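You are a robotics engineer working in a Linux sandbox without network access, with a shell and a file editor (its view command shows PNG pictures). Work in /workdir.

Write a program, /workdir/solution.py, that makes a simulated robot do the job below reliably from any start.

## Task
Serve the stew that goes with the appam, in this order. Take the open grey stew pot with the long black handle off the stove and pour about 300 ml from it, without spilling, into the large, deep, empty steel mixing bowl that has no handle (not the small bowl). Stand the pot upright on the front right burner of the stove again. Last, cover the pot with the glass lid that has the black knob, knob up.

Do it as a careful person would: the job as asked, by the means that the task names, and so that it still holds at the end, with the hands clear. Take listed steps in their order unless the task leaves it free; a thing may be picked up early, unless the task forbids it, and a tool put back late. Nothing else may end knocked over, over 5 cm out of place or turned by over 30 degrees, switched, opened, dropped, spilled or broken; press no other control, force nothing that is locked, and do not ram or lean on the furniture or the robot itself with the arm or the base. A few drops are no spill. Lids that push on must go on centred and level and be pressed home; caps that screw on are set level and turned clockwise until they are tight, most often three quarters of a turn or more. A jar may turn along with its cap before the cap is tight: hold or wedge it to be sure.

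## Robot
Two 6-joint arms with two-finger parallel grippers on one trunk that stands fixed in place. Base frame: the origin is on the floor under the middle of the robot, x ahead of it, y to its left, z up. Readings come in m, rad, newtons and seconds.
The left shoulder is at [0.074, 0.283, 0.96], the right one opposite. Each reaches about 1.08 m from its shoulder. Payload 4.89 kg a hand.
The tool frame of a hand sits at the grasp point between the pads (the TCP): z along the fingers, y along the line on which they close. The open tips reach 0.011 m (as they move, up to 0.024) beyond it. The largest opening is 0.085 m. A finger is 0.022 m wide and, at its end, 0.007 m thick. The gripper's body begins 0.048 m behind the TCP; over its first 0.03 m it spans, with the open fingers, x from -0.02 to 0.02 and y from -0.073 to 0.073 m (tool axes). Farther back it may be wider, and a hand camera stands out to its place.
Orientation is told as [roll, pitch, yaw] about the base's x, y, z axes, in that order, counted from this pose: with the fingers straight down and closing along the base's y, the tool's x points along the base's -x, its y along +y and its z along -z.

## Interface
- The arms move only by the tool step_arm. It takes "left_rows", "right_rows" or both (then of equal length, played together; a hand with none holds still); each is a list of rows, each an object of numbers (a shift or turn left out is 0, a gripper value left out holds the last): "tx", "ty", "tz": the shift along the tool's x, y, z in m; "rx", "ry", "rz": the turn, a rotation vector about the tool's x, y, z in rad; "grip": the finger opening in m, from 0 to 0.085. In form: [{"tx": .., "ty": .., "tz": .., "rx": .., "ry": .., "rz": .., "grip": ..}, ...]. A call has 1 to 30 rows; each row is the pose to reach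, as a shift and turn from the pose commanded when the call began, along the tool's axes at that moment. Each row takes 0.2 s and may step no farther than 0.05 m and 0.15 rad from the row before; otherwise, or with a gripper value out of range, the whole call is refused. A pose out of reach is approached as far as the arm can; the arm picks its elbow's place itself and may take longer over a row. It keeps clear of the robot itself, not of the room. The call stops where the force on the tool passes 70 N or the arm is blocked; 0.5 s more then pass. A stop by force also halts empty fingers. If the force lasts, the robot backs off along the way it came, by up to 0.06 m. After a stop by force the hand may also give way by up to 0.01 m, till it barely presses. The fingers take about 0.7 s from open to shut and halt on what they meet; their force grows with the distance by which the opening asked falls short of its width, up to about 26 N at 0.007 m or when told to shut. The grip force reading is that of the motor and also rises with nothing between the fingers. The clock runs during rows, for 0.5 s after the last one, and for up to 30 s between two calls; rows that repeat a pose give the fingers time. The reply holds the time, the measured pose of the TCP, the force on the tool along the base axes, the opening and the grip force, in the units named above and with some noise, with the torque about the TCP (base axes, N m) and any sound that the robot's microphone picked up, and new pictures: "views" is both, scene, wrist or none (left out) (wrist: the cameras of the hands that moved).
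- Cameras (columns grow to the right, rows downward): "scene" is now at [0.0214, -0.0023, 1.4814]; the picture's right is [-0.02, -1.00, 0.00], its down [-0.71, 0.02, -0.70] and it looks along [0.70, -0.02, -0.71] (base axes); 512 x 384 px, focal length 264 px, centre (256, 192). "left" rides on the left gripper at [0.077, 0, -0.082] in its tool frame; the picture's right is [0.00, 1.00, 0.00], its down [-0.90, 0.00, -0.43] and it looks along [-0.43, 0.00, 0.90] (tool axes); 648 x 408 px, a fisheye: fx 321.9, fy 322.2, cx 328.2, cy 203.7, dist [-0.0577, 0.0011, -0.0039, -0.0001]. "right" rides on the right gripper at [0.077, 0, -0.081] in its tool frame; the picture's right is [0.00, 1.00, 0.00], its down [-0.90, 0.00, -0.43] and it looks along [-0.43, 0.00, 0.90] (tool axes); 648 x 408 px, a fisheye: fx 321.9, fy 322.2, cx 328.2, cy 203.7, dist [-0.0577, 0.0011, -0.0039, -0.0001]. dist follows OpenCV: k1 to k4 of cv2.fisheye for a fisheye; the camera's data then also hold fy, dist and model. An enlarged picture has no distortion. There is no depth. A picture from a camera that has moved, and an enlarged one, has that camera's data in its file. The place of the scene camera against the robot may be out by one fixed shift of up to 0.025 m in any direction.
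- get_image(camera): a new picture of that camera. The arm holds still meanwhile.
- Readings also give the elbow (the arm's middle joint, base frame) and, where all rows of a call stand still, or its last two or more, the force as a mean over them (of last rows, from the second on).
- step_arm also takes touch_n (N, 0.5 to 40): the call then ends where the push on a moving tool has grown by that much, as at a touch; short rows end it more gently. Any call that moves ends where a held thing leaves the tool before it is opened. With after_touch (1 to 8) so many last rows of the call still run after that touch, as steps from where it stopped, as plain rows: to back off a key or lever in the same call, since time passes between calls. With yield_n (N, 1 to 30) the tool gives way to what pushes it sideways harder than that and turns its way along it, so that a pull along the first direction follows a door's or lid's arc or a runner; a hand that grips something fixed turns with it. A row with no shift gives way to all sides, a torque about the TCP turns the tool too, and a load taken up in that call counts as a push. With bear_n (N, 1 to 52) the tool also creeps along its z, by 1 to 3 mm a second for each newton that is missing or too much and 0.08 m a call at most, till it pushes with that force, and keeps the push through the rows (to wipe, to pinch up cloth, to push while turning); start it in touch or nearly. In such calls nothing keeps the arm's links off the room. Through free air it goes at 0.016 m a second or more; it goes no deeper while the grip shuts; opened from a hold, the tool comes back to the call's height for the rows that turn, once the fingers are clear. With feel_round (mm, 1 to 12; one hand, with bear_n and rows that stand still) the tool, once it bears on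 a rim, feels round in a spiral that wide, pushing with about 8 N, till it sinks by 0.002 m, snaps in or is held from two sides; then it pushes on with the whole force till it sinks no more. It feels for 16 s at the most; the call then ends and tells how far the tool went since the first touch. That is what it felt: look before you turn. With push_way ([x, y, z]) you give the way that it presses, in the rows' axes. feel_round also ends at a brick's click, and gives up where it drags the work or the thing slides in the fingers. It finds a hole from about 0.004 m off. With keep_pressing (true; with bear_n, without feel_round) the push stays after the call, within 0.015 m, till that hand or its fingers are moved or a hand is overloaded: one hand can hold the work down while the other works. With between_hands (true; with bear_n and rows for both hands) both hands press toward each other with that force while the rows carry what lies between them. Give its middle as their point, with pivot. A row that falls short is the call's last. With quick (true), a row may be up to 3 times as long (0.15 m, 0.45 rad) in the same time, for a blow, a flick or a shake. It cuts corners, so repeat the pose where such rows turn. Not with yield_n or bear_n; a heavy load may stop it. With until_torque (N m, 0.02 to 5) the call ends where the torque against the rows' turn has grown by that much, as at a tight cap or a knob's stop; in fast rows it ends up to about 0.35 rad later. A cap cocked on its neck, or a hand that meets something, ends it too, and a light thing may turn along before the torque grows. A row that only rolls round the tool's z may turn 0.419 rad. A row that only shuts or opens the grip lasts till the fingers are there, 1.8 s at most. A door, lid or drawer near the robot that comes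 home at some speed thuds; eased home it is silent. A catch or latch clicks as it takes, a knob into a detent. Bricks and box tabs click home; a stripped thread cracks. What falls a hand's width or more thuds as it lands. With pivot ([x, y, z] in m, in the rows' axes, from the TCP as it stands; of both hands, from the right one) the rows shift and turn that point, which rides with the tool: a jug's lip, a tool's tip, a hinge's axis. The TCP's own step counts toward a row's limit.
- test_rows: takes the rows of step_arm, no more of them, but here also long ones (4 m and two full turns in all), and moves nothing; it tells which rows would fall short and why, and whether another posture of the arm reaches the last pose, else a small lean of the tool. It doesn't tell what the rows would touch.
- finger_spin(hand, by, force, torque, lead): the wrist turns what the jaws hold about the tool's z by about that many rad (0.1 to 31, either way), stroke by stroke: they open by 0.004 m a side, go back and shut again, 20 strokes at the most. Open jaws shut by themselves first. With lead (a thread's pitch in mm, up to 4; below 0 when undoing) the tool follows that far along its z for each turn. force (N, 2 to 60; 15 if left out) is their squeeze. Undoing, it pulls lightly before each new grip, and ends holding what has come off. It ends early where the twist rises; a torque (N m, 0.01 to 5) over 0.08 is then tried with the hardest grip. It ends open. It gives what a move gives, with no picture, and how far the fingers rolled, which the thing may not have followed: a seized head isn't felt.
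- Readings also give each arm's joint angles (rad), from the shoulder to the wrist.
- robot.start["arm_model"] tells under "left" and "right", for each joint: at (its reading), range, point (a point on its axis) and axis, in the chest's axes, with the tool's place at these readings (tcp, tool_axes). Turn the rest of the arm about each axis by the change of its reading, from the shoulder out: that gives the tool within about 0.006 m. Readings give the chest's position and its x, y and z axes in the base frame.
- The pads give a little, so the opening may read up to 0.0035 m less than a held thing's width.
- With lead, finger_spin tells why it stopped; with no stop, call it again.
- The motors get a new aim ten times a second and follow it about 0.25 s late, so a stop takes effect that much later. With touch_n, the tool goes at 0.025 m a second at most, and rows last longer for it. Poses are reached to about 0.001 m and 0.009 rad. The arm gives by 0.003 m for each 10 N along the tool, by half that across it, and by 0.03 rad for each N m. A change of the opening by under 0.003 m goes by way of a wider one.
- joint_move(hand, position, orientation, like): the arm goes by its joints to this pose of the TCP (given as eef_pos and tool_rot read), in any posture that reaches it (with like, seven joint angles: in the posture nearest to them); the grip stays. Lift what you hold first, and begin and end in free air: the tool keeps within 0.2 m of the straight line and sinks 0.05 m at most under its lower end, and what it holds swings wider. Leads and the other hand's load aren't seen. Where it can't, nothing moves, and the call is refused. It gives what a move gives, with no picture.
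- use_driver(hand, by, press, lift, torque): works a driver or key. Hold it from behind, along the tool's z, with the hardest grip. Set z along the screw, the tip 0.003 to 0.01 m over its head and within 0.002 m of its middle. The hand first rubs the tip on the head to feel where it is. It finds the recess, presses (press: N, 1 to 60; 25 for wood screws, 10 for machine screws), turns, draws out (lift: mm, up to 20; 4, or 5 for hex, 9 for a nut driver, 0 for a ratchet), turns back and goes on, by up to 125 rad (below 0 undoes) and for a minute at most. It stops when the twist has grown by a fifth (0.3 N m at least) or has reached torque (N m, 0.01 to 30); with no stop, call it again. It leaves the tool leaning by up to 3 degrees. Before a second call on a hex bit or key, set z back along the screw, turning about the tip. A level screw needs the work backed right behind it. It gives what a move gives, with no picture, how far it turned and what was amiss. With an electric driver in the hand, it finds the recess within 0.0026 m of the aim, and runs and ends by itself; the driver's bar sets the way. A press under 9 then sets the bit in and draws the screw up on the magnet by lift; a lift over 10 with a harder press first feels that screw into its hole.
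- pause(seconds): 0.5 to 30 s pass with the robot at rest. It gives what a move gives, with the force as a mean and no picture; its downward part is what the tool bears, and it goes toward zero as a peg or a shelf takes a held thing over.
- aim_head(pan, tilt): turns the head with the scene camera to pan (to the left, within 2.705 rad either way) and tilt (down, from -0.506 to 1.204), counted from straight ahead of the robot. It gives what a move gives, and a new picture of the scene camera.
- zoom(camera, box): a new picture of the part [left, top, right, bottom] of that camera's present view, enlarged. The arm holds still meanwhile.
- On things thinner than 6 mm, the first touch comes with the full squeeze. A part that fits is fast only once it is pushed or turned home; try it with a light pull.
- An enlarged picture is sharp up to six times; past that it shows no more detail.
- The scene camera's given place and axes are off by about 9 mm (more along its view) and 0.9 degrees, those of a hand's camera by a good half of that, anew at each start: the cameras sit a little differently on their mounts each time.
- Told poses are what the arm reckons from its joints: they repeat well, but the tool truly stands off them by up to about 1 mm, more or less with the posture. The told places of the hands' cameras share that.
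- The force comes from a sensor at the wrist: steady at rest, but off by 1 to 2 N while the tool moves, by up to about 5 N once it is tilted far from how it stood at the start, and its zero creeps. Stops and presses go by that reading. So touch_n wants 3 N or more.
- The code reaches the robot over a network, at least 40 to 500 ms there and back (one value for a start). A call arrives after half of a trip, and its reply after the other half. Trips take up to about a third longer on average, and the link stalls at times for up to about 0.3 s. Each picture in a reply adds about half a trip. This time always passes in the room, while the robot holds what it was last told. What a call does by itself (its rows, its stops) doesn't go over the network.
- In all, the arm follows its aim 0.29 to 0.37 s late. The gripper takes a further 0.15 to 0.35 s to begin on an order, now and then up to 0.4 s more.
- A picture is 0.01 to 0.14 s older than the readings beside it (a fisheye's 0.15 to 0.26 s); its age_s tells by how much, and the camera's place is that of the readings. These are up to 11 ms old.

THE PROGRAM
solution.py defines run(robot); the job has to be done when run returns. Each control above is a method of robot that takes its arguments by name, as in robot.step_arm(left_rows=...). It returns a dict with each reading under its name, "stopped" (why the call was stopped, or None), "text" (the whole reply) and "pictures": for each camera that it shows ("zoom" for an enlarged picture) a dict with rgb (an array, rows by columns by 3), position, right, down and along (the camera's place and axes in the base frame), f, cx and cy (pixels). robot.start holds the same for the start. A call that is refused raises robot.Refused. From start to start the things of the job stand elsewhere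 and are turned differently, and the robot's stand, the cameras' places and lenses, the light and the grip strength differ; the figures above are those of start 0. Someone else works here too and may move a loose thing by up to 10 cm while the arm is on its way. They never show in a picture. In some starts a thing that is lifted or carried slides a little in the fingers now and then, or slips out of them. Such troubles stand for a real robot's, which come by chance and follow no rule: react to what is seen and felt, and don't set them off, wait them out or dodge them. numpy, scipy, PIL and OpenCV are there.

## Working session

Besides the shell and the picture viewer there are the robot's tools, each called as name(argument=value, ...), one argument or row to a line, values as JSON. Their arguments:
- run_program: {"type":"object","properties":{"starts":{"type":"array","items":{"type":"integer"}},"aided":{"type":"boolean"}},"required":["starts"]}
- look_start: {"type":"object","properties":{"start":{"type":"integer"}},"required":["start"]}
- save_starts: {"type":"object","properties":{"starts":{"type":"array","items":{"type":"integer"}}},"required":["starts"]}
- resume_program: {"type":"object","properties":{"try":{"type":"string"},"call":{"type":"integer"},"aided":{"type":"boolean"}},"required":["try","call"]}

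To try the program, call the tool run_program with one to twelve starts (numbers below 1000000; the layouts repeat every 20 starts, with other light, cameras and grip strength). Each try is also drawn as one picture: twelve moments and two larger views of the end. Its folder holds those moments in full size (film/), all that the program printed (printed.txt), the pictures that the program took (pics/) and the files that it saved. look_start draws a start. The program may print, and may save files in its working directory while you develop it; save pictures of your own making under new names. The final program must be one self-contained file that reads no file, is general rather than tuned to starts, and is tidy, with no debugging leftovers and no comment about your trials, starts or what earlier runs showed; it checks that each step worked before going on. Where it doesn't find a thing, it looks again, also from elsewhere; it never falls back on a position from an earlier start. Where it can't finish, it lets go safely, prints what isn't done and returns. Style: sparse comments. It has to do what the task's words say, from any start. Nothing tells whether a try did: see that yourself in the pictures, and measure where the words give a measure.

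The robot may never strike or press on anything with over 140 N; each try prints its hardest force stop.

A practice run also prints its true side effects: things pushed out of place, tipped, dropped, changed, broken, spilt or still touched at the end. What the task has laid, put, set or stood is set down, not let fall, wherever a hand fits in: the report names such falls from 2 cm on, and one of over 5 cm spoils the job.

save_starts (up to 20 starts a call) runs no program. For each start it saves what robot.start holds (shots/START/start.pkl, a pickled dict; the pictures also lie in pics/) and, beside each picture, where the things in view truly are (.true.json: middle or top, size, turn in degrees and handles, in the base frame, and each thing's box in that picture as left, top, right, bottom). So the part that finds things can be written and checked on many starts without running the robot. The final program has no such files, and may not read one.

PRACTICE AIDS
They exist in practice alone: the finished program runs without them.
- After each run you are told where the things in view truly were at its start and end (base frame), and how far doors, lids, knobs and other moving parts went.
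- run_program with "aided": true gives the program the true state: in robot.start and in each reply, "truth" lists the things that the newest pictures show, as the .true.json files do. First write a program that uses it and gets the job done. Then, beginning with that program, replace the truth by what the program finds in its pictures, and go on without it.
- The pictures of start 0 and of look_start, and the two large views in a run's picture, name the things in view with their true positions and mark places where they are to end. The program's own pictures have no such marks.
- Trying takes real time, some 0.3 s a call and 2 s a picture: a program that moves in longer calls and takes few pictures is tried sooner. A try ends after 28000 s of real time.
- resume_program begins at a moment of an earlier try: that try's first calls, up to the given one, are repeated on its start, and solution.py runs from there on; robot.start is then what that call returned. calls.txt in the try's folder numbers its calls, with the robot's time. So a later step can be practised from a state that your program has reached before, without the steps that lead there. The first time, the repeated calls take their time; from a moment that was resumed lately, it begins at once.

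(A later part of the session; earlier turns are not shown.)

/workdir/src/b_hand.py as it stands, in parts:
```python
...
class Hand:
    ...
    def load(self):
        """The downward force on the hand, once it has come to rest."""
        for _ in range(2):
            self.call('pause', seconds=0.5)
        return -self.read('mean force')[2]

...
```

```bash
cd /workdir && for r in 22 27 30 31 37; do echo == $r; grep -E 'HOLD|WEIGH|DONE (pour|take_lid|put_lid|lid_on|seat)|corner|play 30|play 2 0.0' runs/024_start$r/log.txt | sed 's/ sag.*//; s/seen 0.00//' | tr -s ' ' | cut -c1-150; done
```

```text
== 22
99 corner [92. 42.1]
102 corner [93.6 36.8]
113 play 2 0.0 None False left t79.4 p[ 673. 374. 1007.8] F[ -1. -4.9 -11.7] M[1.4 1.5 0.2] open 63.9 ff 39
113 DONE seat_grip True 0
172 HOLD [106.3 65.4 36.7] [-25.9 103.3 -97.5] Pot [ 772.3 300.6 1099.5] n[-5.7 7.5] yaw 138.0 
227 HOLD [106. 65.1 36.8] [-25.6 103.6 -97.6] Pot [ 567.6 95.6 1078.5] n[0.6 1.3] yaw 110.3 
269 WEIGH [2124.6 2272.7] tilt 26.0 poured 0
275 HOLD [106. 65.1 36.8] [-25.6 103.6 -97.6] Pot [ 568.7 93.7 1021.4] n[ 6.5 -10.2] yaw 110.2 
366 play 30 None None False left t115.9 p[ 512.9 210.9 1031.7] F[ 1.6 -2.4 -21.4] M[2.1 0.8 0.4] open 63.9 ff 38
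391 WEIGH [1998.4 2133.8] tilt 26.0 poured 0
394 HOLD [106. 65.1 36.8] [-25.6 103.6 -97.6] Pot [ 568.6 94.1 1020.2] n[ 6.9 -10.5] yaw 110.0 
403 WEIGH [1989.2 2148. ] tilt 31.0 poured 126
409 HOLD [106. 65.1 36.8] [-25.6 103.6 -97.6] Pot [ 568.5 94.1 1020.2] n[ 6.9 -10.5] yaw 110.0 
474 play 30 None None False left t139.1 p[ 513.1 210.4 1031.2] F[ 2. -3.1 -19.4] M[1.9 0.8 0.5] open 63.6 ff 37
501 WEIGH [1797.8 1962.2] tilt 31.0 poured 126
504 HOLD [106. 65.1 36.8] [-25.6 103.6 -97.6] Pot [ 569. 93.7 1020. ] n[ 6.7 -10.5] yaw 110.1 
504 DONE pour None 318
531 HOLD [106.5 64.6 37.2] [-25.7 103.4 -97.7] Pot [ 792.6 300.9 1081. ] n[0.3 1.7] yaw 140.8 
538 HOLD [106.2 65.2 37. ] [-25.4 103.4 -97.8] Pot [ 792. 300.1 1042.1] n[0.2 1.9] yaw 140.8 
546 play 2 0.076 None False left t167.1 p[ 685.2 371.9 1008.4] F[-2. -2.9 -0.1] M[ 0.1 -0.2 0.4] open 76.2 ff 0
546 corner [92.8 41.6]
586 DONE lid_on_pot None 318
603 play 2 0.085 None False right t207.5 p[ 551.5 -472.7 977.3] F[0.4 0.3 0.4] M[-0. 0.1 0. ] open 85.3 ff 0
614 play 2 0.0 None False right t217.5 p[ 551.1 -471.4 848.1] F[ 0.5 -1.2 0. ] M[-0. -0. -0.] open 49.6 ff 43
618 DONE take_lid 318
626 play 2 0.085 None False right t230.3 p[ 551.5 -365.9 848.1] F[0.6 0.1 0.3] M[-0. 0.1 0. ] open 85.3 ff 0
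626 DONE put_lid None 318
627 play 2 0.085 None False right t231.4 p[ 551.5 -366. 848.1] F[0.2 0.1 0.4] M[-0. 0. 0.] open 85.3 ff 0
651 play 2 0.0 None False left t256.3 p[ 552.3 -365.4 850.9] F[2.6 0.8 0.6] M[ 0.3 0.2 -0. ] open 49.6 ff 43
656 DONE take_lid 318
685 play 2 0.085 None False left t284.1 p[ 788.5 299.2 1073.7] F[2.2 0.5 0. ] M[-0. 0.3 -0.1] open 85.3 ff 0
685 DONE put_lid None 318
686 play 2 0.085 None False left t285.3 p[ 788.5 299.2 1073.7] F[2.1 0.3 0. ] M[-0. 0.3 -0.1] open 85.3 ff 0
692 DONE lid_on_pot Cover [ 791.7 300. 1030.1] n[2.6 3.5] yaw -0.1 seen 0.89 318
== 27
94 corner [92.4 42.8]
97 corner [93.5 37.6]
118 play 2 0.0 None False left t79.7 p[ 721.9 324.3 1006.7] F[ -1.7 -1.9 -17.2] M[1.6 1.9 0. ] open 61.9 ff 43
118 DONE seat_grip True 0
174 HOLD [108.7 60.8 37. ] [-24.5 104.5 -98.1] Pot [ 820.6 251.4 1103.5] n[-6.6 8.7] yaw 137.8 
235 HOLD [108.7 60.8 37. ] [-24.5 104.5 -98.1] Pot [ 568.5 14.8 1080.5] n[0.5 0.9] yaw 110.0 
286 WEIGH [1924.9 2234.8] tilt 26.0 poured 0
292 HOLD [107.4 55.3 32.3] [ -26.3 105.7 -101.1] Pot [ 564.4 16.3 1026.7] n[ 6. -8.7] yaw 106.8 
325 WEIGH [1971.7 2272.7] tilt 26.0 poured 0
332 HOLD [107.4 55.3 32.3] [ -26.3 105.7 -101.1] Pot [ 569.4 13.6 1020.9] n[ 6.3 -10.1] yaw 109.6 
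406 play 30 None None False left t128.2 p[ 513.7 124.9 1027.2] F[ -1.4 -1.9 -21.5] M[2. 1. 0.2] open 57.1 ff 43
433 WEIGH [1977.6 2149.3] tilt 26.0 poured 0
436 HOLD [112. 52.9 36.8] [ -25. 106.9 -103. ] Pot [ 575. 11.2 1023.3] n[ 6.3 -8.4] yaw 109.1 
462 WEIGH [1882.5 2187.6] tilt 31.0 poured 123
474 HOLD [112. 52.9 36.8] [ -25. 106.9 -103. ] Pot [ 569.5 13.7 1020.2] n[ 6.5 -10.3] yaw 109.8 
538 play 30 None None False left t151.4 p[ 506.9 126.2 1028.3] F[ -1.1 -2.2 -19.8] M[1.8 0.9 0.3] open 57.1 ff 43
562 WEIGH [1693.9 1953.9] tilt 31.0 poured 123
564 HOLD [112. 52.9 36.8] [ -25. 106.9 -103. ] Pot [ 569.1 13.3 1020.2] n[ 6.4 -10.4] yaw 109.8 
564 DONE pour None 312
588 HOLD [106.7 39.9 43.2] [ -18.3 108.6 -102.8] Pot [ 838.2 262.2 1087.7] n[-2.7 4.1] yaw 143.8 
595 HOLD [106.4 40.4 42.4] [ -18.1 108.5 -103. ] Pot [ 841.3 249. 1041.8] n[0. 1.8] yaw 140.4 
602 play 2 0.076 None False left t179.6 p[ 738.4 310.1 1011.6] F[-4.4 0.4 -0.6] M[ 0. -0.1 0.1] open 76.4 ff 0
602 corner [86.8 44.6]
632 DONE lid_on_pot None 312
648 play 2 0.085 None False right t220.5 p[ 629.2 -432.5 981.2] F[ 0.6 -0.7 0.9] M[0.1 0.1 0. ] open 85.3 ff 0
659 play 2 0.0 None False right t230.1 p[ 629.2 -431.7 849.2] F[-1.2 -0.7 5.7] M[0.6 0.2 0.3] open 49.1 ff 43
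663 DONE take_lid 312
675 play 2 0.085 None False right t242.6 p[ 607. -332.5 850.1] F[ 0.7 -0.4 0. ] M[0.1 0.1 0. ] open 85.3 ff 0
675 DONE put_lid None 312
676 play 2 0.085 None False right t243.7 p[ 607. -332.5 850.1] F[ 0.4 -0.1 -0.1] M[0. 0. 0.] open 85.3 ff 0
710 play 2 0.0 None False left t268.3 p[ 609.1 -332.1 849.4] F[-0.9 1.2 0.1] M[ 0. -0.3 0.2] open 49.6 ff 44
718 DONE take_lid 312
748 play 2 0.085 None False left t295.6 p[ 844.9 247.5 1090.8] F[-0.4 0.1 0.6] M[-0. -0. 0.] open 84.8 ff 0
748 DONE put_lid None 312
749 play 2 0.085 None False left t296.8 p[ 844.9 247.6 1090.8] F[0. 0. 0.3] M[-0. 0. 0.] open 84.8 ff 0
762 DONE lid_on_pot Cover [ 845.8 248.1 1031.2] n[2.4 3.6] yaw -0.1 seen 0.86 312
== 30
96 corner [93.9 42.4]
99 corner [94.9 37.7]
109 play 2 0.0 None False left t75.1 p[ 671.7 324.4 1007.1] F[ -0.5 -1.7 -10.6] M[ 1.4 1.7 -0.1] open 65.2 ff 35
109 DONE seat_grip True 0
165 HOLD [107.5 67.1 36.1] [-26.5 103.4 -97.2] Pot [ 772. 248.2 1099.3] n[-5.9 7.3] yaw 137.4 
229 HOLD [107.2 67.1 37. ] [-26.4 103.8 -96.7] Pot [ 526.4 -8.9 1080.4] n[0.2 1.3] yaw 110.0 
270 WEIGH [2160.7 2190.2] tilt 26.0 poured 0
277 HOLD [107.2 67.1 37. ] [-26.4 103.8 -96.7] Pot [ 527.6 -11.1 1019. ] n[ 6.3 -10.2] yaw 109.8 
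369 play 30 None None False left t109.7 p[ 471.8 107.7 1028.5] F[ -1.6 0.1 -21.1] M[ 2.1 1. -0.1] open 65.2 ff 35
394 WEIGH [2030.6 2092.5] tilt 26.0 poured 0
397 HOLD [107.2 67.1 37. ] [-26.4 103.8 -96.7] Pot [ 527.9 -11.2 1018.9] n[ 6. -10.2] yaw 109.9 
406 WEIGH [2037.6 2079.7] tilt 30.96 poured 130
413 HOLD [107.2 67.1 37. ] [-26.4 103.8 -96.7] Pot [ 527.9 -11.2 1018.9] n[ 6. -10.2] yaw 109.9 
482 play 30 None None False left t132.0 p[ 471.5 108. 1029.1] F[ -1. 0.4 -19.1] M[ 2. 1. -0.1] open 64.8 ff 35
511 WEIGH [1876.1 1913.7] tilt 30.96 poured 130
514 HOLD [107.2 67.1 37. ] [-26.4 103.8 -96.7] Pot [ 527.4 -11. 1019.5] n[ 6.1 -10.1] yaw 109.9 
514 DONE pour None 292
543 HOLD [108.5 66. 35.9] [-26.2 103.4 -97.3] Pot [ 791.5 247.7 1083. ] n[0.1 2.3] yaw 139.9 
549 HOLD [107.8 66.5 36.5] [-26.3 103.4 -97.3] Pot [ 792.3 248.7 1042.6] n[-0.1 1.8] yaw 139.9 
558 play 2 0.076 None False left t160.6 p[ 685.2 322.5 1006.6] F[-1.5 -0.8 0.7] M[-0. 0.1 -0.1] open 76.8 ff 0
558 corner [93.8 45. ]
602 DONE lid_on_pot None 292
613 play 2 0.085 None False right t199.3 p[ 551.3 -444.8 975.6] F[0. 0.4 0.9] M[-0. 0. 0.] open 85.2 ff 0
623 play 2 0.0 None False right t208.4 p[ 549.8 -443.7 848.7] F[-1.9 -0.4 4.1] M[0.7 0.2 0.1] open 48.4 ff 38
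627 DONE take_lid 292
635 play 2 0.085 None False right t220.0 p[ 550.2 -368.1 848.8] F[-0.2 0.5 -0.1] M[-0.1 -0. 0. ] open 84.8 ff 0
635 DONE put_lid None 292
636 play 2 0.085 None False right t221.1 p[ 550.2 -368.1 848.8] F[-0.1 0.3 0. ] M[-0. -0. 0.] open 84.8 ff 0
664 play 2 0.0 None False left t246.5 p[ 551.5 -367.5 851.2] F[-0.1 1. 0. ] M[ 0.1 0.4 -0.1] open 48.4 ff 38
668 DONE take_lid 292
698 play 2 0.085 None False left t272.8 p[ 791.5 248.2 1074. ] F[-0.2 0.3 -0.1] M[-0. 0. -0.] open 84.8 ff 0
698 DONE put_lid None 292
699 play 2 0.085 None False left t273.9 p[ 791.5 248.2 1074. ] F[-0.4 0.1 0. ] M[-0. -0. 0.] open 84.8 ff 0
703 DONE lid_on_pot Cover [ 795.7 248.2 1031. ] n[2.4 3. ] yaw -0.1 seen 0.92 292
== 31
108 corner [93.4 41.7]
112 corner [95.3 37.7]
122 play 2 0.0 None False left t89.5 p[ 672.9 373.4 1009. ] F[ 0. 0.4 -6.9] M[ 1.3 1.1 -0.1] open 66.2 ff 29
122 DONE seat_grip True 0
182 HOLD [106.1 69.5 36.1] [-26.9 102.7 -95.8] Pot [ 773.7 296.5 1095.9] n[-4.8 6.1] yaw 138.3 
258 play 30 None None False left t111.7 p[ 498.5 92.1 1061.1] F[ 1.4 1.4 -22.8] M[ 2.6 0.3 -0.2] open 66.2 ff 29
265 HOLD [105.5 70. 35.2] [-26.6 102.3 -95.9] Pot [ 519.3 -36.2 1080.1] n[1.2 0.9] yaw 95.5 
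303 WEIGH [2072.8 2243.7] tilt 26.0 poured 0
309 HOLD [105.5 70. 35.2] [-26.6 102.3 -95.9] Pot [ 520.5 -38.5 1016.2] n[ 3.5 -11.5] yaw 95.0 
400 play 30 None None False left t136.2 p[ 500.4 90.5 1026.2] F[ 1.2 1.5 -20.9] M[ 2.3 0.3 -0.2] open 66.2 ff 28
431 WEIGH [1961.5 2068.1] tilt 26.0 poured 0
436 HOLD [105.5 70. 35.2] [-26.6 102.3 -95.9] Pot [ 520.5 -38.9 1015.4] n[ 3.7 -11.8] yaw 95.0 
448 WEIGH [1947.2 2098.1] tilt 31.0 poured 111
455 HOLD [105.5 70. 35.2] [-26.6 102.3 -95.9] Pot [ 520.5 -38.9 1015.4] n[ 3.7 -11.8] yaw 95.0 
525 play 30 None None False left t165.5 p[ 500.7 90.7 1026.1] F[ 0.9 1.3 -19.5] M[ 2.1 0.2 -0.2] open 66.2 ff 29
561 WEIGH [1780.2 1929.2] tilt 31.0 poured 111
566 HOLD [105.5 70. 35.2] [-26.6 102.3 -95.9] Pot [ 520.8 -38.7 1015.7] n[ 3.5 -11.6] yaw 95.0 
566 DONE pour None 278
583 play 30 None None False left t185.5 p[ 687.8 374.4 1061.6] F[ 1.3 -0.1 -20.5] M[1.3 1.6 0.1] open 66.2 ff 29
592 HOLD [106.6 69.3 36.2] [-27. 102.7 -95.9] Pot [ 794.4 300.3 1083.2] n[-0.4 1.6] yaw 140.5 
600 HOLD [105.8 69.3 36.8] [-26.9 102.7 -95.9] Pot [ 793.8 299.2 1043.6] n[0. 1.8] yaw 140.5 
612 play 2 0.076 None False left t201.8 p[ 686. 373.6 1007. ] F[ 1. 0.5 -0.6] M[-0. -0.2 0. ] open 75.9 ff 0
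612 corner [93.8 44.9]
649 DONE lid_on_pot None 278
665 play 2 0.085 None False right t249.4 p[ 551.1 -426.6 976.4] F[-0.3 -0.1 0.1] M[ 0. -0. 0.] open 85.1 ff 0
676 play 2 0.0 None False right t261.4 p[ 550.6 -425.8 848.2] F[-1.2 -0.2 -0.1] M[ 0.5 -0.1 0.1] open 49.6 ff 33
680 DONE take_lid 278
685 play 2 0.085 None False right t274.6 p[ 533.6 -375.9 849.4] F[-0.4 -0.1 -0.1] M[ 0. -0.1 0. ] open 85.1 ff 0
685 DONE put_lid None 278
686 play 2 0.085 None False right t276.1 p[ 533.6 -375.8 849.4] F[-0.2 0.3 -0.2] M[-0. -0. 0.] open 85.1 ff 0
719 play 2 0.0 None False left t308.1 p[ 538.8 -375.5 851.6] F[ 1. -0.2 0.4] M[ 0.2 0.2 -0.1] open 49.6 ff 33
724 DONE take_lid 278
764 play 2 0.085 None False left t339.6 p[ 792.9 296.6 1074.7] F[1.2 0.5 0.2] M[-0.1 0.1 -0.1] open 84.7 ff 0
764 DONE put_lid None 278
765 play 2 0.085 None False left t341.1 p[ 792.9 296.6 1074.7] F[1.1 0.7 0.2] M[-0.1 0.1 -0.1] open 84.7 ff 0
771 DONE lid_on_pot Cover [ 795.6 297.4 1031.7] n[3.3 3.5] yaw -0.1 seen 0.89 278
== 37
97 corner [91.6 42.5]
99 corner [93.2 37.2]
108 play 2 0.0 None False left t77.2 p[ 722.7 423.6 1008.7] F[-5.6 1.3 -6.2] M[ 1.4 0.9 -0.5] open 68.4 ff 28
108 DONE seat_grip True 0
160 HOLD [103.6 71.3 35.2] [-28.5 102.2 -95.6] Pot [ 822.5 346.3 1092.9] n[-4.4 5.2] yaw 137.3 
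224 HOLD [104.5 71.4 34.3] [-28.5 102.7 -95.5] Pot [ 547.9 137.5 1079.5] n[0.5 1.6] yaw 110.0 
261 WEIGH [2053. 2449.9] tilt 26.0 poured 0
268 HOLD [104.5 71.4 34.3] [-28.5 102.7 -95.5] Pot [ 549.1 136. 1009.7] n[ 6.4 -9.9] yaw 109.6 
356 play 30 None None False left t113.5 p[ 495.9 255.6 1019.7] F[ -4.1 0.4 -22.9] M[ 2.2 0.6 -0.1] open 68.4 ff 28
384 WEIGH [1923. 2296.5] tilt 26.0 poured 0
389 HOLD [104.5 71.4 34.3] [-28.5 102.7 -95.5] Pot [ 549.3 136.3 1008.6] n[ 6.5 -10.4] yaw 109.6 
398 WEIGH [1913.4 2306. ] tilt 30.97 poured 130
403 HOLD [104.5 71.4 34.3] [-28.5 102.7 -95.5] Pot [ 549.3 136.3 1008.6] n[ 6.5 -10.4] yaw 109.6 
470 play 30 None None False left t136.2 p[ 496.2 255.1 1020. ] F[ -4.4 0.3 -21.4] M[ 2. 0.5 -0.1] open 68.4 ff 28
488 WEIGH [1729.4 2142.4] tilt 30.97 poured 130
493 HOLD [104.5 71.4 34.3] [-28.5 102.7 -95.5] Pot [ 549.6 135.8 1010.7] n[ 6.3 -9.7] yaw 109.6 
493 DONE pour None 314
520 HOLD [103.7 71.6 35. ] [-28.3 102.1 -95.7] Pot [ 842.1 350.6 1080.8] n[0.4 2.3] yaw 140.6 
527 HOLD [103.4 72.1 35.7] [-28.3 101.7 -95.7] Pot [ 842.4 350.2 1042.6] n[0.2 1.9] yaw 140.6 
539 play 2 0.076 None False left t165.5 p[ 734.3 423.7 1008.7] F[-2.4 0.1 -0.1] M[ 0.3 -0.2 -0.3] open 75.9 ff 0
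539 corner [92.4 40.3]
585 DONE lid_on_pot None 314
596 play 2 0.085 None False right t206.3 p[ 606. -474.4 976.1] F[0.5 0.5 0.4] M[-0.1 0.1 0. ] open 85.1 ff 0
606 play 2 0.0 None False right t215.6 p[ 606.8 -475.4 848.7] F[ 0.6 -0.3 0.7] M[-0. 0.1 -0. ] open 49.2 ff 29
609 DONE take_lid 314
617 play 2 0.085 None False right t228.4 p[ 587.4 -345.2 848.7] F[1.5 1.1 0.7] M[-0.1 0.2 0. ] open 85.1 ff 0
617 DONE put_lid None 314
617 play 2 0.085 None False right t229.5 p[ 587.4 -345.2 848.7] F[1.1 0.7 0.8] M[-0.1 0.1 0. ] open 85.1 ff 0
647 play 2 0.0 None False left t253.9 p[ 585.6 -345.2 850.1] F[-1.6 0.4 2.3] M[-0. -0.6 0.3] open 48.8 ff 29
650 DONE take_lid 314
679 play 2 0.085 None False left t282.7 p[ 842.1 348.2 1073.2] F[-1.4 -0.3 -0.3] M[ 0. -0.2 0.1] open 85.1 ff 0
679 DONE put_lid None 314
680 play 2 0.085 None False left t283.8 p[ 842.1 348.2 1073.2] F[-1.2 -0.1 -0.4] M[-0. -0.2 0. ] open 85.1 ff 0
684 DONE lid_on_pot Cover [ 843.2 348. 1030.2] n[2.9 3.5] yaw -0.1 seen 0.92 314
```

```bash
cd /workdir && python - <<'EOF'
import pickle, numpy as np
s = pickle.load(open('shots/0/start.pkl', 'rb'))
m = s['arm_model']['left']
for k in m: print(k, np.round(np.array(m[k], float), 3).tolist())
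EOF
ls dev; for r in 024_start27 022_start28 021_start17 021_start0; do echo == $r; grep -E 'play .* left|HOLD' runs/$r/log.txt | sed -n '/play 2 0.0 /,/play 2 0.076/p' | sed 's/ sag.*q/ q/; s/seen 0.00//; s/None //g; s/False //' | tr -s ' ' | cut -c1-150 | head -32; done
```

```text
at [-0.104, -0.213, 0.0, 1.473, 1.26, 1.571, -0.104]
range [[-2.967, 2.967], [-1.658, 1.955], [0.0, 0.0], [0.035, 2.862], [-1.152, 4.765], [-2.967, 2.967], [-3.054, 3.054]]
point [[0.06, 0.42, 0.0], [0.074, 0.283, 0.0], [0.074, 0.283, 0.0], [-0.029, 0.404, 0.415], [0.342, 0.442, 0.535], [0.356, 0.316, 0.535], [0.455, 0.327, 0.435]]
axis [[0.0, 0.0, -1.0], [-0.104, 0.995, 0.0], [0.0, 0.0, 0.0], [-0.104, 0.995, 0.0], [0.104, -0.995, 0.0], [0.995, 0.104, 0.0], [-0.0, -0.0, 1.0]]
slides [0.0, 0.0, 0.0, 0.0, 0.0, 0.0, 0.0]
tcp [0.455, 0.327, 0.293]
tool_axes [[-1.0, -0.0, -0.0], [-0.0, 1.0, 0.0], [0.0, 0.0, -1.0]]
a_geom_polar.py
base.py
debug.py
dump.py
e1.py
e10.py
e11.py
e12.py
e13.py
e2.py
e20.py
e3.py
e4.py
e5.py
e6.py
e7.py
e8.py
e9.py
grid.py
lg.sh
mont.py
p2png.py
src_021
src_023
t_bowl.py
t_bowl2.py
t_burner.py
t_burner2.py
t_handle.py
t_held.py
t_level.py
t_level2.py
t_level3.py
t_lid.py
t_lid2.py
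t_lid3.py
t_pot.py
t_reach.py
t_trace.py
t_w.py
tri.py
== 024_start27
118 play 2 0.0 left t79.7 p[ 721.9 324.3 1006.7] F[ -1.7 -1.9 -17.2] M[1.6 1.9 0. ] open 61.9 ff 43 q[ 0.2 0.5 0. 1.7 0.6 -2.4 -0.8]
141 play 5 left t83.2 p[ 722.7 324.5 1024.8] F[ -1.7 -2.1 -23.6] M[1.6 1.9 0.1] open 61.9 ff 43 q[ 0.2 0.4 0. 1.7 0.6 -2.4 -0.7]
170 play 10 left t88.2 p[ 722. 324.6 1061. ] F[ -1.4 -2.2 -23.6] M[1.6 1.9 0.1] open 61.9 ff 43 q[ 0.2 0.4 0. 1.7 0.5 -2.4 -0.7]
174 HOLD [108.7 60.8 37. ] [-24.5 104.5 -98.1] Pot [ 820.6 251.4 1103.5] n[-6.6 8.7] yaw 137.8 
230 play 21 left t96.5 p[ 513.8 130.9 1059.9] F[ -1.5 -1.6 -22.5] M[2.2 0.8 0.2] open 59.2 ff 43 q[ 0.6 0.1 0. 2.1 0.6 -2.4 -0.9]
235 HOLD [108.7 60.8 37. ] [-24.5 104.5 -98.1] Pot [ 568.5 14.8 1080.5] n[0.5 0.9] yaw 110.0 
269 play 12 left t102.9 p[ 514. 130.5 1030. ] F[ -1.5 -1.8 -22.8] M[2.1 0.8 0.2] open 58.8 ff 43 q[ 0.6 0.1 0. 2.1 0.5 -2.4 -1. ]
292 HOLD [107.4 55.3 32.3] [ -26.3 105.7 -101.1] Pot [ 564.4 16.3 1026.7] n[ 6. -8.7] yaw 106.8 
312 play 4 left t113.4 p[ 513.6 125.3 1027.4] F[ -1.5 -1.9 -23. ] M[2. 0.9 0.2] open 58.8 ff 43 q[ 0.7 0.2 0. 2. 0.5 -2.4 -1. ]
332 HOLD [107.4 55.3 32.3] [ -26.3 105.7 -101.1] Pot [ 569.4 13.6 1020.9] n[ 6.3 -10.1] yaw 109.6 
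406 play 30 left t128.2 p[ 513.7 124.9 1027.2] F[ -1.4 -1.9 -21.5] M[2. 1. 0.2] open 57.1 ff 43 q[ 0.7 0.2 0. 2. 0.5 -2.4 -1.1]
436 HOLD [112. 52.9 36.8] [ -25. 106.9 -103. ] Pot [ 575. 11.2 1023.3] n[ 6.3 -8.4] yaw 109.1 
444 play 3 left t136.5 p[ 506.8 125.7 1029.1] F[ -1.3 -2.3 -21.8] M[1.9 0.9 0.3] open 57.1 ff 44 q[ 0.7 0.2 0. 2. 0.5 -2.5 -1.1]
474 HOLD [112. 52.9 36.8] [ -25. 106.9 -103. ] Pot [ 569.5 13.7 1020.2] n[ 6.5 -10.3] yaw 109.8 
538 play 30 left t151.4 p[ 506.9 126.2 1028.3] F[ -1.1 -2.2 -19.8] M[1.8 0.9 0.3] open 57.1 ff 43 q[ 0.7 0.2 0. 2. 0.5 -2.5 -1.1]
564 HOLD [112. 52.9 36.8] [ -25. 106.9 -103. ] Pot [ 569.1 13.3 1020.2] n[ 6.4 -10.4] yaw 109.8 
570 play 12 left t161.4 p[ 506.8 125.6 1058.2] F[ -1.4 -2.1 -20. ] M[1.8 0.8 0.2] open 57.1 ff 42 q[ 0.7 0.1 0. 2. 0.6 -2.5 -0.9]
580 play 22 left t167.4 p[ 731.7 313.7 1059. ] F[ -1.6 -2.3 -20.1] M[0.8 1.7 0. ] open 52.5 ff 42 q[ 0.3 0.5 0. 1.6 0.4 -2.6 -0.9]
588 HOLD [106.7 39.9 43.2] [ -18.3 108.6 -102.8] Pot [ 838.2 262.2 1087.7] n[-2.7 4.1] yaw 143.8 
591 play 8 left t172.6 p[ 737.8 309. 1020.8] F[ -1.4 -1.7 -20. ] M[1. 1.6 0. ] open 52.5 ff 43 q[ 0.2 0.5 0. 1.6 0.5 -2.5 -1. ]
595 HOLD [106.4 40.4 42.4] [ -18.1 108.5 -103. ] Pot [ 841.3 249. 1041.8] n[0. 1.8] yaw 140.4 
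596 play 2 left t174.2 p[ 737.7 309.5 1017.3] F[ -2. -2.2 -20.4] M[1. 1.6 0. ] open 52.5 ff 43 q[ 0.2 0.5 0. 1.6 0.5 -2.5 -1. ]
599 play 29 7 True left t177.5 p[ 738.5 309.4 1007.4] F[ -0.8 -3.2 -15.7] M[0.8 1.4 0.1] open 51.2 ff 37 q[ 0.2 0.5 0. 1.6 0.6 -2.5 -1. ]
602 play 2 0.076 left t179.6 p[ 738.4 310.1 1011.6] F[-4.4 0.4 -0.6] M[ 0. -0.1 0.1] open 76.4 ff 0 q[ 0.2 0.5 0. 1.6 0.6 -2.5 -1. ]
710 play 2 0.0 left t268.3 p[ 609.1 -332.1 849.4] F[-0.9 1.2 0.1] M[ 0. -0.3 0.2] open 49.6 ff 44 q[0.7 1. 0. 0.9 2.3 1.3 2.6]
715 play 6 left t271.0 p[ 609.2 -333.2 874.3] F[-0.6 0.1 -4.1] M[-0. -0.1 0.1] open 49.6 ff 44 q[0.7 1. 0. 0.9 2.3 1.3 2.6]
720 play 6 left t275.1 p[ 608.6 -332.8 974.6] F[-0.1 0.2 -3.5] M[-0. -0. 0.] open 49.6 ff 44 q[0.7 0.9 0. 0.8 2.1 1.3 2.6]
725 play 17 left t279.2 p[ 752.1 14.9 1142.4] F[-0.7 -0.4 -3.6] M[ 0. -0.1 0.1] open 49.6 ff 44 q[0.2 0.6 0. 0.9 1.8 1.2 2.1]
726 play 1 left t280.2 p[ 752. 14.8 1142.3] F[-0.6 0.1 -3.7] M[-0. -0.1 0.1] open 49.6 ff 44 q[0.2 0.6 0. 0.9 1.8 1.2 2.1]
729 play 10 left t283.0 p[ 846.9 246.2 1142.8] F[-0.5 -0.3 -3.2] M[ 0. -0.1 0.1] open 49.6 ff 43 q[-0. 0.5 0. 1.1 1.9 1.3 2.6]
741 play 3 left t290.2 p[ 845.1 247.1 1115.6] F[-0.5 -0.1 -2.8] M[ 0. -0. 0.] open 49.6 ff 44 q[-0. 0.5 0. 1.1 2. 1.3 2.6]
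746 play 25 4 True left t293.8 p[ 844.9 246.6 1090.8] F[-0.4 -0.9 -1.2] M[-0.2 0.1 0. ] open 49.6 ff 44 q[-0. 0.5 0. 1.2 2. 1.3 2.6]
== 022_start28
101 play 2 0.0 left t94.3 p[ 722.4 373.8 1009.6] F[ 0.2 -0.8 -0.4] M[ 1. 1.3 -0. ] open 69.9 ff 25 q[ 0.1 0.4 0. 1.8 0.6 -2.3 -0.8]
105 play 5 left t96.4 p[ 722.4 374.2 1024.1] F[ -0.3 0. -19.9] M[1.5 2.4 0. ] open 69.9 ff 24 q[ 0.1 0.4 0. 1.8 0.6 -2.3 -0.7]
135 play 10 left t103.2 p[ 722.6 373.9 1062. ] F[ -0.7 0.1 -19.8] M[ 1.4 2.4 -0.1] open 69.9 ff 24 q[ 0.1 0.4 0. 1.8 0.5 -2.3 -0.7]
143 HOLD [102.9 72.9 35.3] [-28.7 101.4 -94.7] Pot [ 822.9 295.7 1093.5] n[-3.5 5.2] yaw 137.8 
229 play 20 left t113.7 p[ 523.3 156.9 1063. ] F[ -0.2 -0.6 -20.1] M[2.4 1.1 0. ] open 70.7 ff 27 q[ 0.6 0.1 0. 2.1 0.6 -2.3 -0.8]
237 HOLD [102.3 76. 25.3] [-35.6 101.4 -97.8] Pot [ 566. 35.6 1081.6] n[0.3 0.8] yaw 103.6 
266 play 13 left t120.4 p[ 521.4 153.4 1033.9] F[ 0.2 -0.7 -20.7] M[2.2 1.2 0.1] open 70.7 ff 26 q[ 0.6 0.2 0. 2. 0.5 -2.4 -0.9]
286 HOLD [102.3 76. 25.3] [-35.6 101.4 -97.8] Pot [ 577.2 36.4 1024.9] n[ 6.3 -9.7] yaw 109.5 
444 play 30 left t134.9 p[ 520.9 153.3 1033.9] F[ 0.2 -0.1 -19.1] M[2.1 1.2 0. ] open 70.7 ff 26 q[ 0.6 0.2 0. 2. 0.5 -2.4 -0.9]
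484 HOLD [102.3 76. 25.3] [-35.6 101.4 -97.8] Pot [ 576.9 36.5 1024.2] n[ 6.2 -10. ] yaw 109.6 
542 play 30 left t149.2 p[ 520.7 153. 1034.2] F[ 0. -0.6 -17.4] M[1.9 1.2 0.1] open 70.7 ff 26 q[ 0.6 0.2 0. 2. 0.5 -2.4 -0.9]
571 play 12 left t157.3 p[ 520. 153.6 1063.9] F[ 0.3 -0.9 -17.9] M[2. 1.1 0.1] open 70.7 ff 27 q[ 0.6 0.1 0. 2. 0.6 -2.4 -0.8]
578 play 22 left t163.2 p[ 732.4 368.8 1061.8] F[ -0.6 0.1 -17.9] M[ 1. 2.2 -0.1] open 69.1 ff 23 q[ 0.2 0.4 0. 1.6 0.4 -2.5 -0.7]
588 HOLD [102.3 72.3 30.5] [-32. 101.8 -96.3] Pot [ 840.8 303. 1084.5] n[-0.5 2.8] yaw 143.1 
591 play 8 left t169.6 p[ 734. 368.4 1022.5] F[ -0.4 0.6 -16.6] M[ 1. 2.1 -0.1] open 69.1 ff 23 q[ 0.2 0.5 0. 1.7 0.6 -2.5 -0.8]
595 HOLD [102.4 72.2 30.2] [-32. 101.7 -96.5] Pot [ 838.9 296.6 1043.9] n[-0.3 2.1] yaw 140.3 
596 play 3 left t172.2 p[ 734.3 369. 1019.4] F[ -0.2 0.3 -16.5] M[ 1. 2.1 -0.1] open 69.1 ff 23 q[ 0.2 0.5 0. 1.7 0.6 -2.5 -0.8]
599 play 29 7 True left t176.1 p[ 734.3 368.8 1008.9] F[ -0.9 0.3 -10.6] M[ 0.8 1.7 -0.1] open 69.1 ff 23 q[ 0.2 0.5 0. 1.7 0.6 -2.5 -0.8]
603 play 2 0.076 left t178.4 p[ 734.2 370.1 1011.8] F[-2.1 2.9 1.9] M[-0.2 0.3 0. ] open 75.6 ff 0 q[ 0.2 0.5 0. 1.7 0.6 -2.5 -0.8]
677 play 2 0.0 left t250.6 p[ 648.8 -309.6 851.9] F[-1. 2.2 3. ] M[-0.1 0.3 -0.1] open 48.9 ff 26 q[0.7 1.1 0. 0.9 2.3 1.4 2.6]
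678 play 6 left t252.8 p[ 648.5 -309.5 876. ] F[-0.1 -0.7 -4.2] M[ 0.1 0. -0. ] open 48.9 ff 26 q[0.7 1. 0. 0.8 2.3 1.4 2.6]
683 play 6 left t258.1 p[ 648.6 -310.2 976.3] F[ 0.1 -0.9 -4.3] M[ 0.1 0. -0. ] open 48.9 ff 26 q[0.7 1. 0. 0.7 2.1 1.4 2.6]
686 play 17 left t262.6 p[ 764.1 56.4 1143.5] F[ 0. -0.8 -4.3] M[ 0.1 -0. -0. ] open 48.3 ff 25 q[0.2 0.5 0. 1. 1.8 1.2 2.1]
689 play 1 left t263.8 p[ 764.1 56.3 1143.3] F[ 0.1 -1.2 -4.2] M[ 0.1 0. -0. ] open 48.3 ff 26 q[0.2 0.5 0. 1. 1.8 1.2 2.1]
692 play 10 left t267.0 p[ 838.8 294.7 1144.9] F[ 0.1 -1. -4. ] M[ 0.1 -0. 0. ] open 48.3 ff 26 q[-0.1 0.5 0. 1.1 2. 1.3 2.6]
702 play 5 left t276.4 p[ 840.7 295.5 1099.3] F[-0.1 -0.6 -3.8] M[ 0.1 -0. 0. ] open 48.3 ff 26 q[-0.1 0.5 0. 1.2 2.1 1.4 2.6]
704 play 25 4 True left t279.6 p[ 840.5 295. 1083.3] F[-0.2 -1. -1.4] M[-0.1 0.1 0. ] open 48.3 ff 25 q[-0.1 0.5 0. 1.3 2.1 1.3 2.6]
707 play 2 0.085 left t281.6 p[ 840.5 296. 1083.7] F[ 0.6 -0.6 -0.1] M[ 0.1 0.1 -0. ] open 85.3 ff 0 q[-0.1 0.5 0. 1.2 2.1 1.3 2.6]
708 play 2 0.085 left t283.1 p[ 840.5 296. 1083.8] F[ 0.9 -1.1 -0.3] M[0.2 0.1 0. ] open 85.3 ff 0 q[-0.1 0.5 0. 1.2 2.1 1.3 2.6]
709 play 6 left t285.5 p[ 840.2 295.6 1190.1] F[ 0.3 -0.4 -0.4] M[ 0.1 0. -0. ] open 85.3 ff 0 q[-0.1 0.5 0. 1. 1.9 1.3 2.6]
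709 play 1 left t286.8 p[ 840.4 295.5 1191.5] F[-0.2 -0.5 -0.4] M[ 0.1 -0. 0. ] open 85.3 ff 0 q[-0.1 0.5 0. 1. 1.8 1.3 2.6]
== 021_start17
97 play 2 0.0 left t80.6 p[ 723.5 425. 1009.5] F[ 0.6 0.4 -1.3] M[ 0.8 0.9 -0.1] open 70.1 ff 20 q[ 0. 0.4 0. 1.8 0.7 -2.2 -0.8]
104 play 5 left t83.0 p[ 722.3 425.5 1023.4] F[ -0.7 0.4 -21.8] M[ 1.6 2.1 -0.1] open 70.1 ff 20 q[ 0. 0.4 0. 1.8 0.7 -2.2 -0.7]
127 play 10 left t89.8 p[ 722.8 425.4 1061. ] F[ -0.2 0.5 -22. ] M[ 1.6 2. -0.1] open 70.1 ff 21 q[ 0. 0.3 0. 1.8 0.6 -2.2 -0.7]
131 HOLD [103.5 74.5 33.2] [-29.6 101.4 -95.2] Pot [ 822.2 344. 1090.2] n[-3.1 4.5] yaw 136.6 
181 play 19 left t98.9 p[ 484.7 249.3 1062.6] F[ -0.6 0.9 -21.4] M[ 2.4 1. -0.1] open 74.8 ff 22 q[ 0.3 -0.2 0. 2.3 0.6 -2.1 -0.8]
194 HOLD [100.9 81.4 27.3] [-34.7 100. -94.9] Pot [ 532.4 126.2 1074.5] n[ 0.8 -2. ] yaw 107.3 
233 play 10 left t111.2 p[ 480.3 246. 1038.3] F[ -0.7 0.8 -22. ] M[ 2.2 1. -0.1] open 74.8 ff 20 q[ 0.4 -0.1 0. 2.3 0.5 -2.2 -0.9]
310 play 14 left t121.7 p[ 491.9 233.3 1072. ] F[ -0.6 1. -20. ] M[ 1.8 0.8 -0.2] open 74.8 ff 20 q[ 0.4 -0.1 0. 2.2 0.3 -2.3 -1.1]
499 play 12 left t134.8 p[ 484.1 248.2 1028.7] F[ -0.9 1.2 -18.6] M[ 1.9 0.9 -0.2] open 74.8 ff 21 q[ 0.4 -0.1 0. 2.3 0.6 -2.2 -0.9]
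523 play 12 left t142.5 p[ 484.8 248.2 1061.8] F[ -0.6 1.2 -19.4] M[ 2. 0.8 -0.2] open 74.8 ff 20 q[ 0.4 -0.2 0. 2.3 0.6 -2.1 -0.7]
533 play 22 left t148.0 p[ 733.5 425.5 1061.5] F[ -0.1 0.3 -18.7] M[ 1.2 1.7 -0. ] open 74.8 ff 21 q[ 0. 0.4 0. 1.7 0.5 -2.4 -0.7]
541 HOLD [99.6 82.5 28. ] [-35.1 100. -94.3] Pot [ 840.6 349.6 1078.3] n[0.8 1.4] yaw 140.3 
544 play 8 left t153.9 p[ 733.6 425.1 1023.9] F[ -0.4 0.7 -18.8] M[ 1.2 1.8 -0.1] open 74.8 ff 21 q[ 0. 0.4 0. 1.7 0.6 -2.4 -0.7]
548 HOLD [100.4 81.3 26.9] [-34.8 99.9 -94.7] Pot [ 839.6 348.7 1042.5] n[0.6 1.8] yaw 140.3 
550 play 3 left t156.0 p[ 734.2 425.6 1018.3] F[ -0.1 0.4 -18.8] M[ 1.2 1.8 -0.1] open 74.8 ff 20 q[ 0. 0.4 0. 1.7 0.6 -2.4 -0.7]
553 play 21 7 True left t159.6 p[ 734.2 425.2 1009. ] F[ 0.8 -0.4 -13.5] M[ 1. 1.3 -0.1] open 74.8 ff 21 q[ 0. 0.5 0. 1.7 0.6 -2.4 -0.7]
558 play 2 0.076 left t161.9 p[ 733.8 425.2 1009.9] F[0.5 0.9 3.1] M[-0.1 0.1 -0.2] open 76.4 ff 0 q[ 0. 0.5 0. 1.7 0.6 -2.3 -0.7]
== 021_start0
101 play 2 0.0 left t87.7 p[ 672.4 422.6 1009.6] F[-2.7 -0.9 -3.6] M[ 1.1 1.5 -0.4] open 68.3 ff 25 q[ 0. 0.3 0. 2. 0.7 -2.2 -0.8]
109 play 5 left t89.8 p[ 672. 423.2 1020.4] F[ -0.9 -0.3 -21.8] M[ 1.5 2.2 -0.2] open 70.0 ff 26 q[ 0. 0.3 0. 2. 0.7 -2.2 -0.8]
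133 play 10 left t97.2 p[ 672.4 423. 1061.9] F[ -1.1 0.3 -21.8] M[ 1.7 2.1 -0.2] open 69.7 ff 26 q[ 0. 0.2 0. 1.9 0.6 -2.2 -0.7]
140 HOLD [102.5 74.5 26.8] [-34.7 101.4 -97.5] Pot [ 767.1 339.2 1090.2] n[-3. 3.7] yaw 132.6 
173 play 19 left t108.2 p[ 450.8 232.9 1062.7] F[ -2.7 0.2 -20.9] M[ 2.3 1.3 -0.2] open 70.4 ff 26 q[ 0.5 -0.2 0. 2.3 0.6 -2.4 -0.8]
179 HOLD [103.3 76.5 22.7] [-37. 101. -99.] Pot [ 504.4 115.4 1081.1] n[1.2 1. ] yaw 108.3 
220 play 12 left t121.9 p[ 452.3 233.7 1021.2] F[ -2.4 0.3 -20.9] M[ 2.2 1.3 -0.2] open 70.4 ff 26 q[ 0.6 -0.1 0. 2.3 0.6 -2.4 -0.9]
299 play 14 left t133.2 p[ 457.4 217.2 1075.1] F[ -1.6 0.8 -19.3] M[ 1.7 1.1 -0.3] open 70.4 ff 26 q[ 0.6 -0.1 0. 2.2 0.3 -2.5 -1.1]
511 play 12 left t146.8 p[ 450.5 231.2 1032.9] F[ -2.4 1.1 -18.3] M[ 1.9 1.2 -0.3] open 70.4 ff 26 q[ 0.6 -0.1 0. 2.3 0.6 -2.4 -0.9]
536 play 12 left t154.9 p[ 452.1 229.3 1061.5] F[ -2.5 0.9 -18.3] M[ 2. 1.2 -0.3] open 70.4 ff 25 q[ 0.6 -0.1 0. 2.3 0.6 -2.4 -0.8]
543 play 21 left t160.5 p[ 683.5 418.3 1061.5] F[ -0.1 0.8 -17.6] M[ 1. 2.1 -0.1] open 70.4 ff 26 q[ 0.1 0.3 0. 1.8 0.5 -2.5 -0.8]
553 HOLD [102.6 76. 23.2] [-37.5 101.3 -98.8] Pot [ 791.6 349.1 1080.3] n[0.4 1.6] yaw 140.6 
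556 play 8 left t166.8 p[ 682.9 416.8 1023.3] F[ 0. 0.5 -17.9] M[ 1. 2.1 -0.1] open 70.4 ff 26 q[ 0.1 0.4 0. 1.8 0.6 -2.5 -0.8]
561 HOLD [102.5 76. 23.1] [-37.4 101.2 -98.8] Pot [ 790.9 347.5 1042.1] n[0.5 1.7] yaw 140.6 
563 play 2 left t169.2 p[ 683.4 417.6 1019.3] F[ -0.4 0.6 -18.2] M[ 1.1 2.1 -0.2] open 70.4 ff 26 q[ 0.1 0.4 0. 1.8 0.6 -2.5 -0.8]
570 play 21 7 True left t172.8 p[ 683.5 417.6 1010. ] F[ -0.4 0.3 -13.9] M[ 0.9 1.8 -0.1] open 70.4 ff 26 q[ 0.1 0.4 0. 1.8 0.6 -2.5 -0.7]
572 play 2 0.076 left t174.7 p[ 683.3 418.1 1012.6] F[-2.8 2.9 -2. ] M[ 0. 0.3 -0.1] open 76.2 ff 0 q[ 0.1 0.4 0. 1.8 0.6 -2.5 -0.8]
```

```bash
cd /workdir && for r in 024_start27 022_start28 024_start22; do echo == $r; tac runs/$r/log.txt | sed '/DONE take_lid/q' | tac | grep -v '    find' | sed 's/ sag.*//; s/None //g; s/False //' | tr -s ' ' | cut -c1-170; done; ls runs/024_start27/*.pkl | tail -5; cat dev/p2png.py dev/mont.py
```

```text
== 024_start27
718 DONE take_lid 312
720 play 6 left t275.1 p[ 608.6 -332.8 974.6] F[-0.1 0.2 -3.5] M[-0. -0. 0.] open 49.6 ff 44
725 play 17 left t279.2 p[ 752.1 14.9 1142.4] F[-0.7 -0.4 -3.6] M[ 0. -0.1 0.1] open 49.6 ff 44
726 play 1 left t280.2 p[ 752. 14.8 1142.3] F[-0.6 0.1 -3.7] M[-0. -0.1 0.1] open 49.6 ff 44
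729 play 10 left t283.0 p[ 846.9 246.2 1142.8] F[-0.5 -0.3 -3.2] M[ 0. -0.1 0.1] open 49.6 ff 43
736 play 21 right t288.0 p[ 764.9 57.5 1212. ] F[ 2. -1. 1.1] M[-0.2 0.1 0.3] open 85.3 ff 0
738 look p32_right
739 see Lid [ 846.8 246.3 1100.4] n[-0. -0.3] yaw 41.5 seen 0.00 => Lid [ 846.6 247.4 1083.5] n[-1. -0.2] yaw 41.5 seen 0.59
741 play 3 left t290.2 p[ 845.1 247.1 1115.6] F[-0.5 -0.1 -2.8] M[ 0. -0. 0.] open 49.6 ff 44
746 play 25 4 True left t293.8 p[ 844.9 246.6 1090.8] F[-0.4 -0.9 -1.2] M[-0.2 0.1 0. ] open 49.6 ff 44
748 play 2 0.085 left t295.6 p[ 844.9 247.5 1090.8] F[-0.4 0.1 0.6] M[-0. -0. 0.] open 84.8 ff 0
748 DONE put_lid 312
749 play 2 0.085 left t296.8 p[ 844.9 247.6 1090.8] F[0. 0. 0.3] M[-0. 0. 0.] open 84.8 ff 0
750 play 5 left t298.5 p[ 844.9 247.1 1189.8] F[-0.4 -0.2 0.1] M[ 0. -0.1 0. ] open 84.8 ff 0
750 DONE free_hand 312
750 DONE lay_lid 312
759 play 1 left t299.5 p[ 843.8 248. 1191.8] F[-0.8 -0.6 0.2] M[ 0.1 -0.1 0.1] open 84.8 ff 0
761 look p33_left
762 again Cover [ 845.8 248.1 1031.2] n[2.4 3.6] yaw -0.1 seen 0.86
762 DONE lid_on_pot Cover [ 845.8 248.1 1031.2] n[2.4 3.6] yaw -0.1 seen 0.86 312
762 DONE cover_pot 312
== 022_start28
681 DONE take_lid 327
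683 play 6 left t258.1 p[ 648.6 -310.2 976.3] F[ 0.1 -0.9 -4.3] M[ 0.1 0. -0. ] open 48.9 ff 26
686 play 17 left t262.6 p[ 764.1 56.4 1143.5] F[ 0. -0.8 -4.3] M[ 0.1 -0. -0. ] open 48.3 ff 25
689 play 1 left t263.8 p[ 764.1 56.3 1143.3] F[ 0.1 -1.2 -4.2] M[ 0.1 0. -0. ] open 48.3 ff 26
692 play 10 left t267.0 p[ 838.8 294.7 1144.9] F[ 0.1 -1. -4. ] M[ 0.1 -0. 0. ] open 48.3 ff 26
696 play 22 right t272.6 p[ 759.2 103.1 1212.9] F[-0.9 0.4 0. ] M[-0. -0. -0.1] open 85.3 ff 0
699 look p26_right
700 see Lid [ 838.2 294. 1102.3] n[0.4 0.6] yaw 42.6 seen 0.00 => None
702 play 5 left t276.4 p[ 840.7 295.5 1099.3] F[-0.1 -0.6 -3.8] M[ 0.1 -0. 0. ] open 48.3 ff 26
704 play 25 4 True left t279.6 p[ 840.5 295. 1083.3] F[-0.2 -1. -1.4] M[-0.1 0.1 0. ] open 48.3 ff 25
707 play 2 0.085 left t281.6 p[ 840.5 296. 1083.7] F[ 0.6 -0.6 -0.1] M[ 0.1 0.1 -0. ] open 85.3 ff 0
707 DONE put_lid 327
708 play 2 0.085 left t283.1 p[ 840.5 296. 1083.8] F[ 0.9 -1.1 -0.3] M[0.2 0.1 0. ] open 85.3 ff 0
709 play 6 left t285.5 p[ 840.2 295.6 1190.1] F[ 0.3 -0.4 -0.4] M[ 0.1 0. -0. ] open 85.3 ff 0
709 DONE free_hand 327
709 DONE lay_lid 327
709 play 1 left t286.8 p[ 840.4 295.5 1191.5] F[-0.2 -0.5 -0.4] M[ 0.1 -0. 0. ] open 85.3 ff 0
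712 look p27_left
712 again Cover [ 840.6 297.6 1032.9] n[1.6 4.3] yaw -0.1 seen 0.86
712 DONE lid_on_pot Cover [ 840.6 297.6 1032.9] n[1.6 4.3] yaw -0.1 seen 0.86 327
712 DONE cover_pot 327
== 024_start22
656 DONE take_lid 318
657 play 6 left t262.4 p[ 552.4 -366.4 975.6] F[ 2.5 0. -3.7] M[ 0. 0.3 -0.2] open 49.6 ff 42
660 play 20 left t267.3 p[ 707.3 65.1 1141.4] F[ 2.9 -0.3 -3.6] M[ 0.1 0.4 -0.2] open 49.6 ff 42
661 play 1 left t268.2 p[ 707.3 64.9 1141.4] F[ 2.6 -0.2 -3.6] M[ 0.1 0.3 -0.2] open 49.6 ff 42
663 play 12 left t271.4 p[ 791.8 300.5 1143. ] F[ 2. -0.4 -3.2] M[ 0.1 0.3 -0.1] open 49.6 ff 43
672 play 21 right t276.4 p[ 714.2 110. 1210.4] F[-3. -0.9 4.2] M[-0.5 0.1 -0.3] open 85.3 ff 0
678 look p30_right
679 see Lid [ 792. 299.8 1101.4] n[-0.3 -0.4] yaw 48.6 seen 0.00 => Lid [ 796.2 303.5 1100.4] n[-0.8 -1.2] yaw 48.6 seen 0.50
680 play 5 left t278.8 p[ 787.9 298.8 1097.8] F[ 2.1 0.2 -3.7] M[-0. 0.2 -0.1] open 49.6 ff 42
684 play 25 4 True left t282.4 p[ 788.4 299.2 1073.7] F[ 2.1 0.2 -1.9] M[-0. 0.3 -0.1] open 49.6 ff 42
685 play 2 0.085 left t284.1 p[ 788.5 299.2 1073.7] F[2.2 0.5 0. ] M[-0. 0.3 -0.1] open 85.3 ff 0
685 DONE put_lid 318
686 play 2 0.085 left t285.3 p[ 788.5 299.2 1073.7] F[2.1 0.3 0. ] M[-0. 0.3 -0.1] open 85.3 ff 0
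687 play 6 left t287.2 p[ 789. 299.3 1190.2] F[ 2.6 -0.2 -0.2] M[ 0. 0.3 -0.1] open 85.3 ff 0
687 DONE free_hand 318
687 DONE lay_lid 318
689 play 1 left t288.1 p[ 792.5 300.7 1189.7] F[ 1.7 -0.2 -0.2] M[ 0. 0.2 -0.1] open 85.3 ff 0
691 look p31_left
692 again Cover [ 791.7 300. 1030.1] n[2.6 3.5] yaw -0.1 seen 0.89
692 DONE lid_on_pot Cover [ 791.7 300. 1030.1] n[2.6 3.5] yaw -0.1 seen 0.89 318
692 DONE cover_pot 318
runs/024_start27/p29_right.pkl
runs/024_start27/p30_right.pkl
runs/024_start27/p31_left.pkl
runs/024_start27/p32_right.pkl
runs/024_start27/p33_left.pkl
import pickle, sys, cv2, glob, os
for f in sys.argv[1:]:
    cv2.imwrite('/tmp/d/' + f.split('/')[-2].replace('start','') + '_' + os.path.basename(f)[:3] + '.png', pickle.load(open(f,'rb'))['rgb'][:,:,::-1])
import sys, cv2, numpy as np
out, cols, w = sys.argv[1], int(sys.argv[2]), int(sys.argv[3])
ims = [cv2.imread(f) for f in sys.argv[4:]]
ims = [cv2.resize(i, (w, int(i.shape[0] * w / i.shape[1])), interpolation=cv2.INTER_AREA if i.shape[1] > w else cv2.INTER_CUBIC) for i in ims]
h = max(i.shape[0] for i in ims)
ims = [np.pad(i, ((0, h - i.shape[0]), (0, 0), (0, 0))) for i in ims]
while len(ims) % cols: ims.append(ims[0] * 0)
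cv2.imwrite(out, np.vstack([np.hstack(ims[i:i + cols]) for i in range(0, len(ims), cols)]))
```

```bash
cd /workdir && mkdir -p /tmp/d && python dev/p2png.py runs/024_start27/p32_right.pkl runs/024_start22/p30_right.pkl runs/024_start22/p31_left.pkl runs/024_start27/p33_left.pkl && python dev/mont.py /tmp/d/m.png 2 640 /tmp/d/024_27_p32.png /tmp/d/024_22_p30.png /tmp/d/024_27_p33.png /tmp/d/024_22_p31.png
```

```text
(no output)
```

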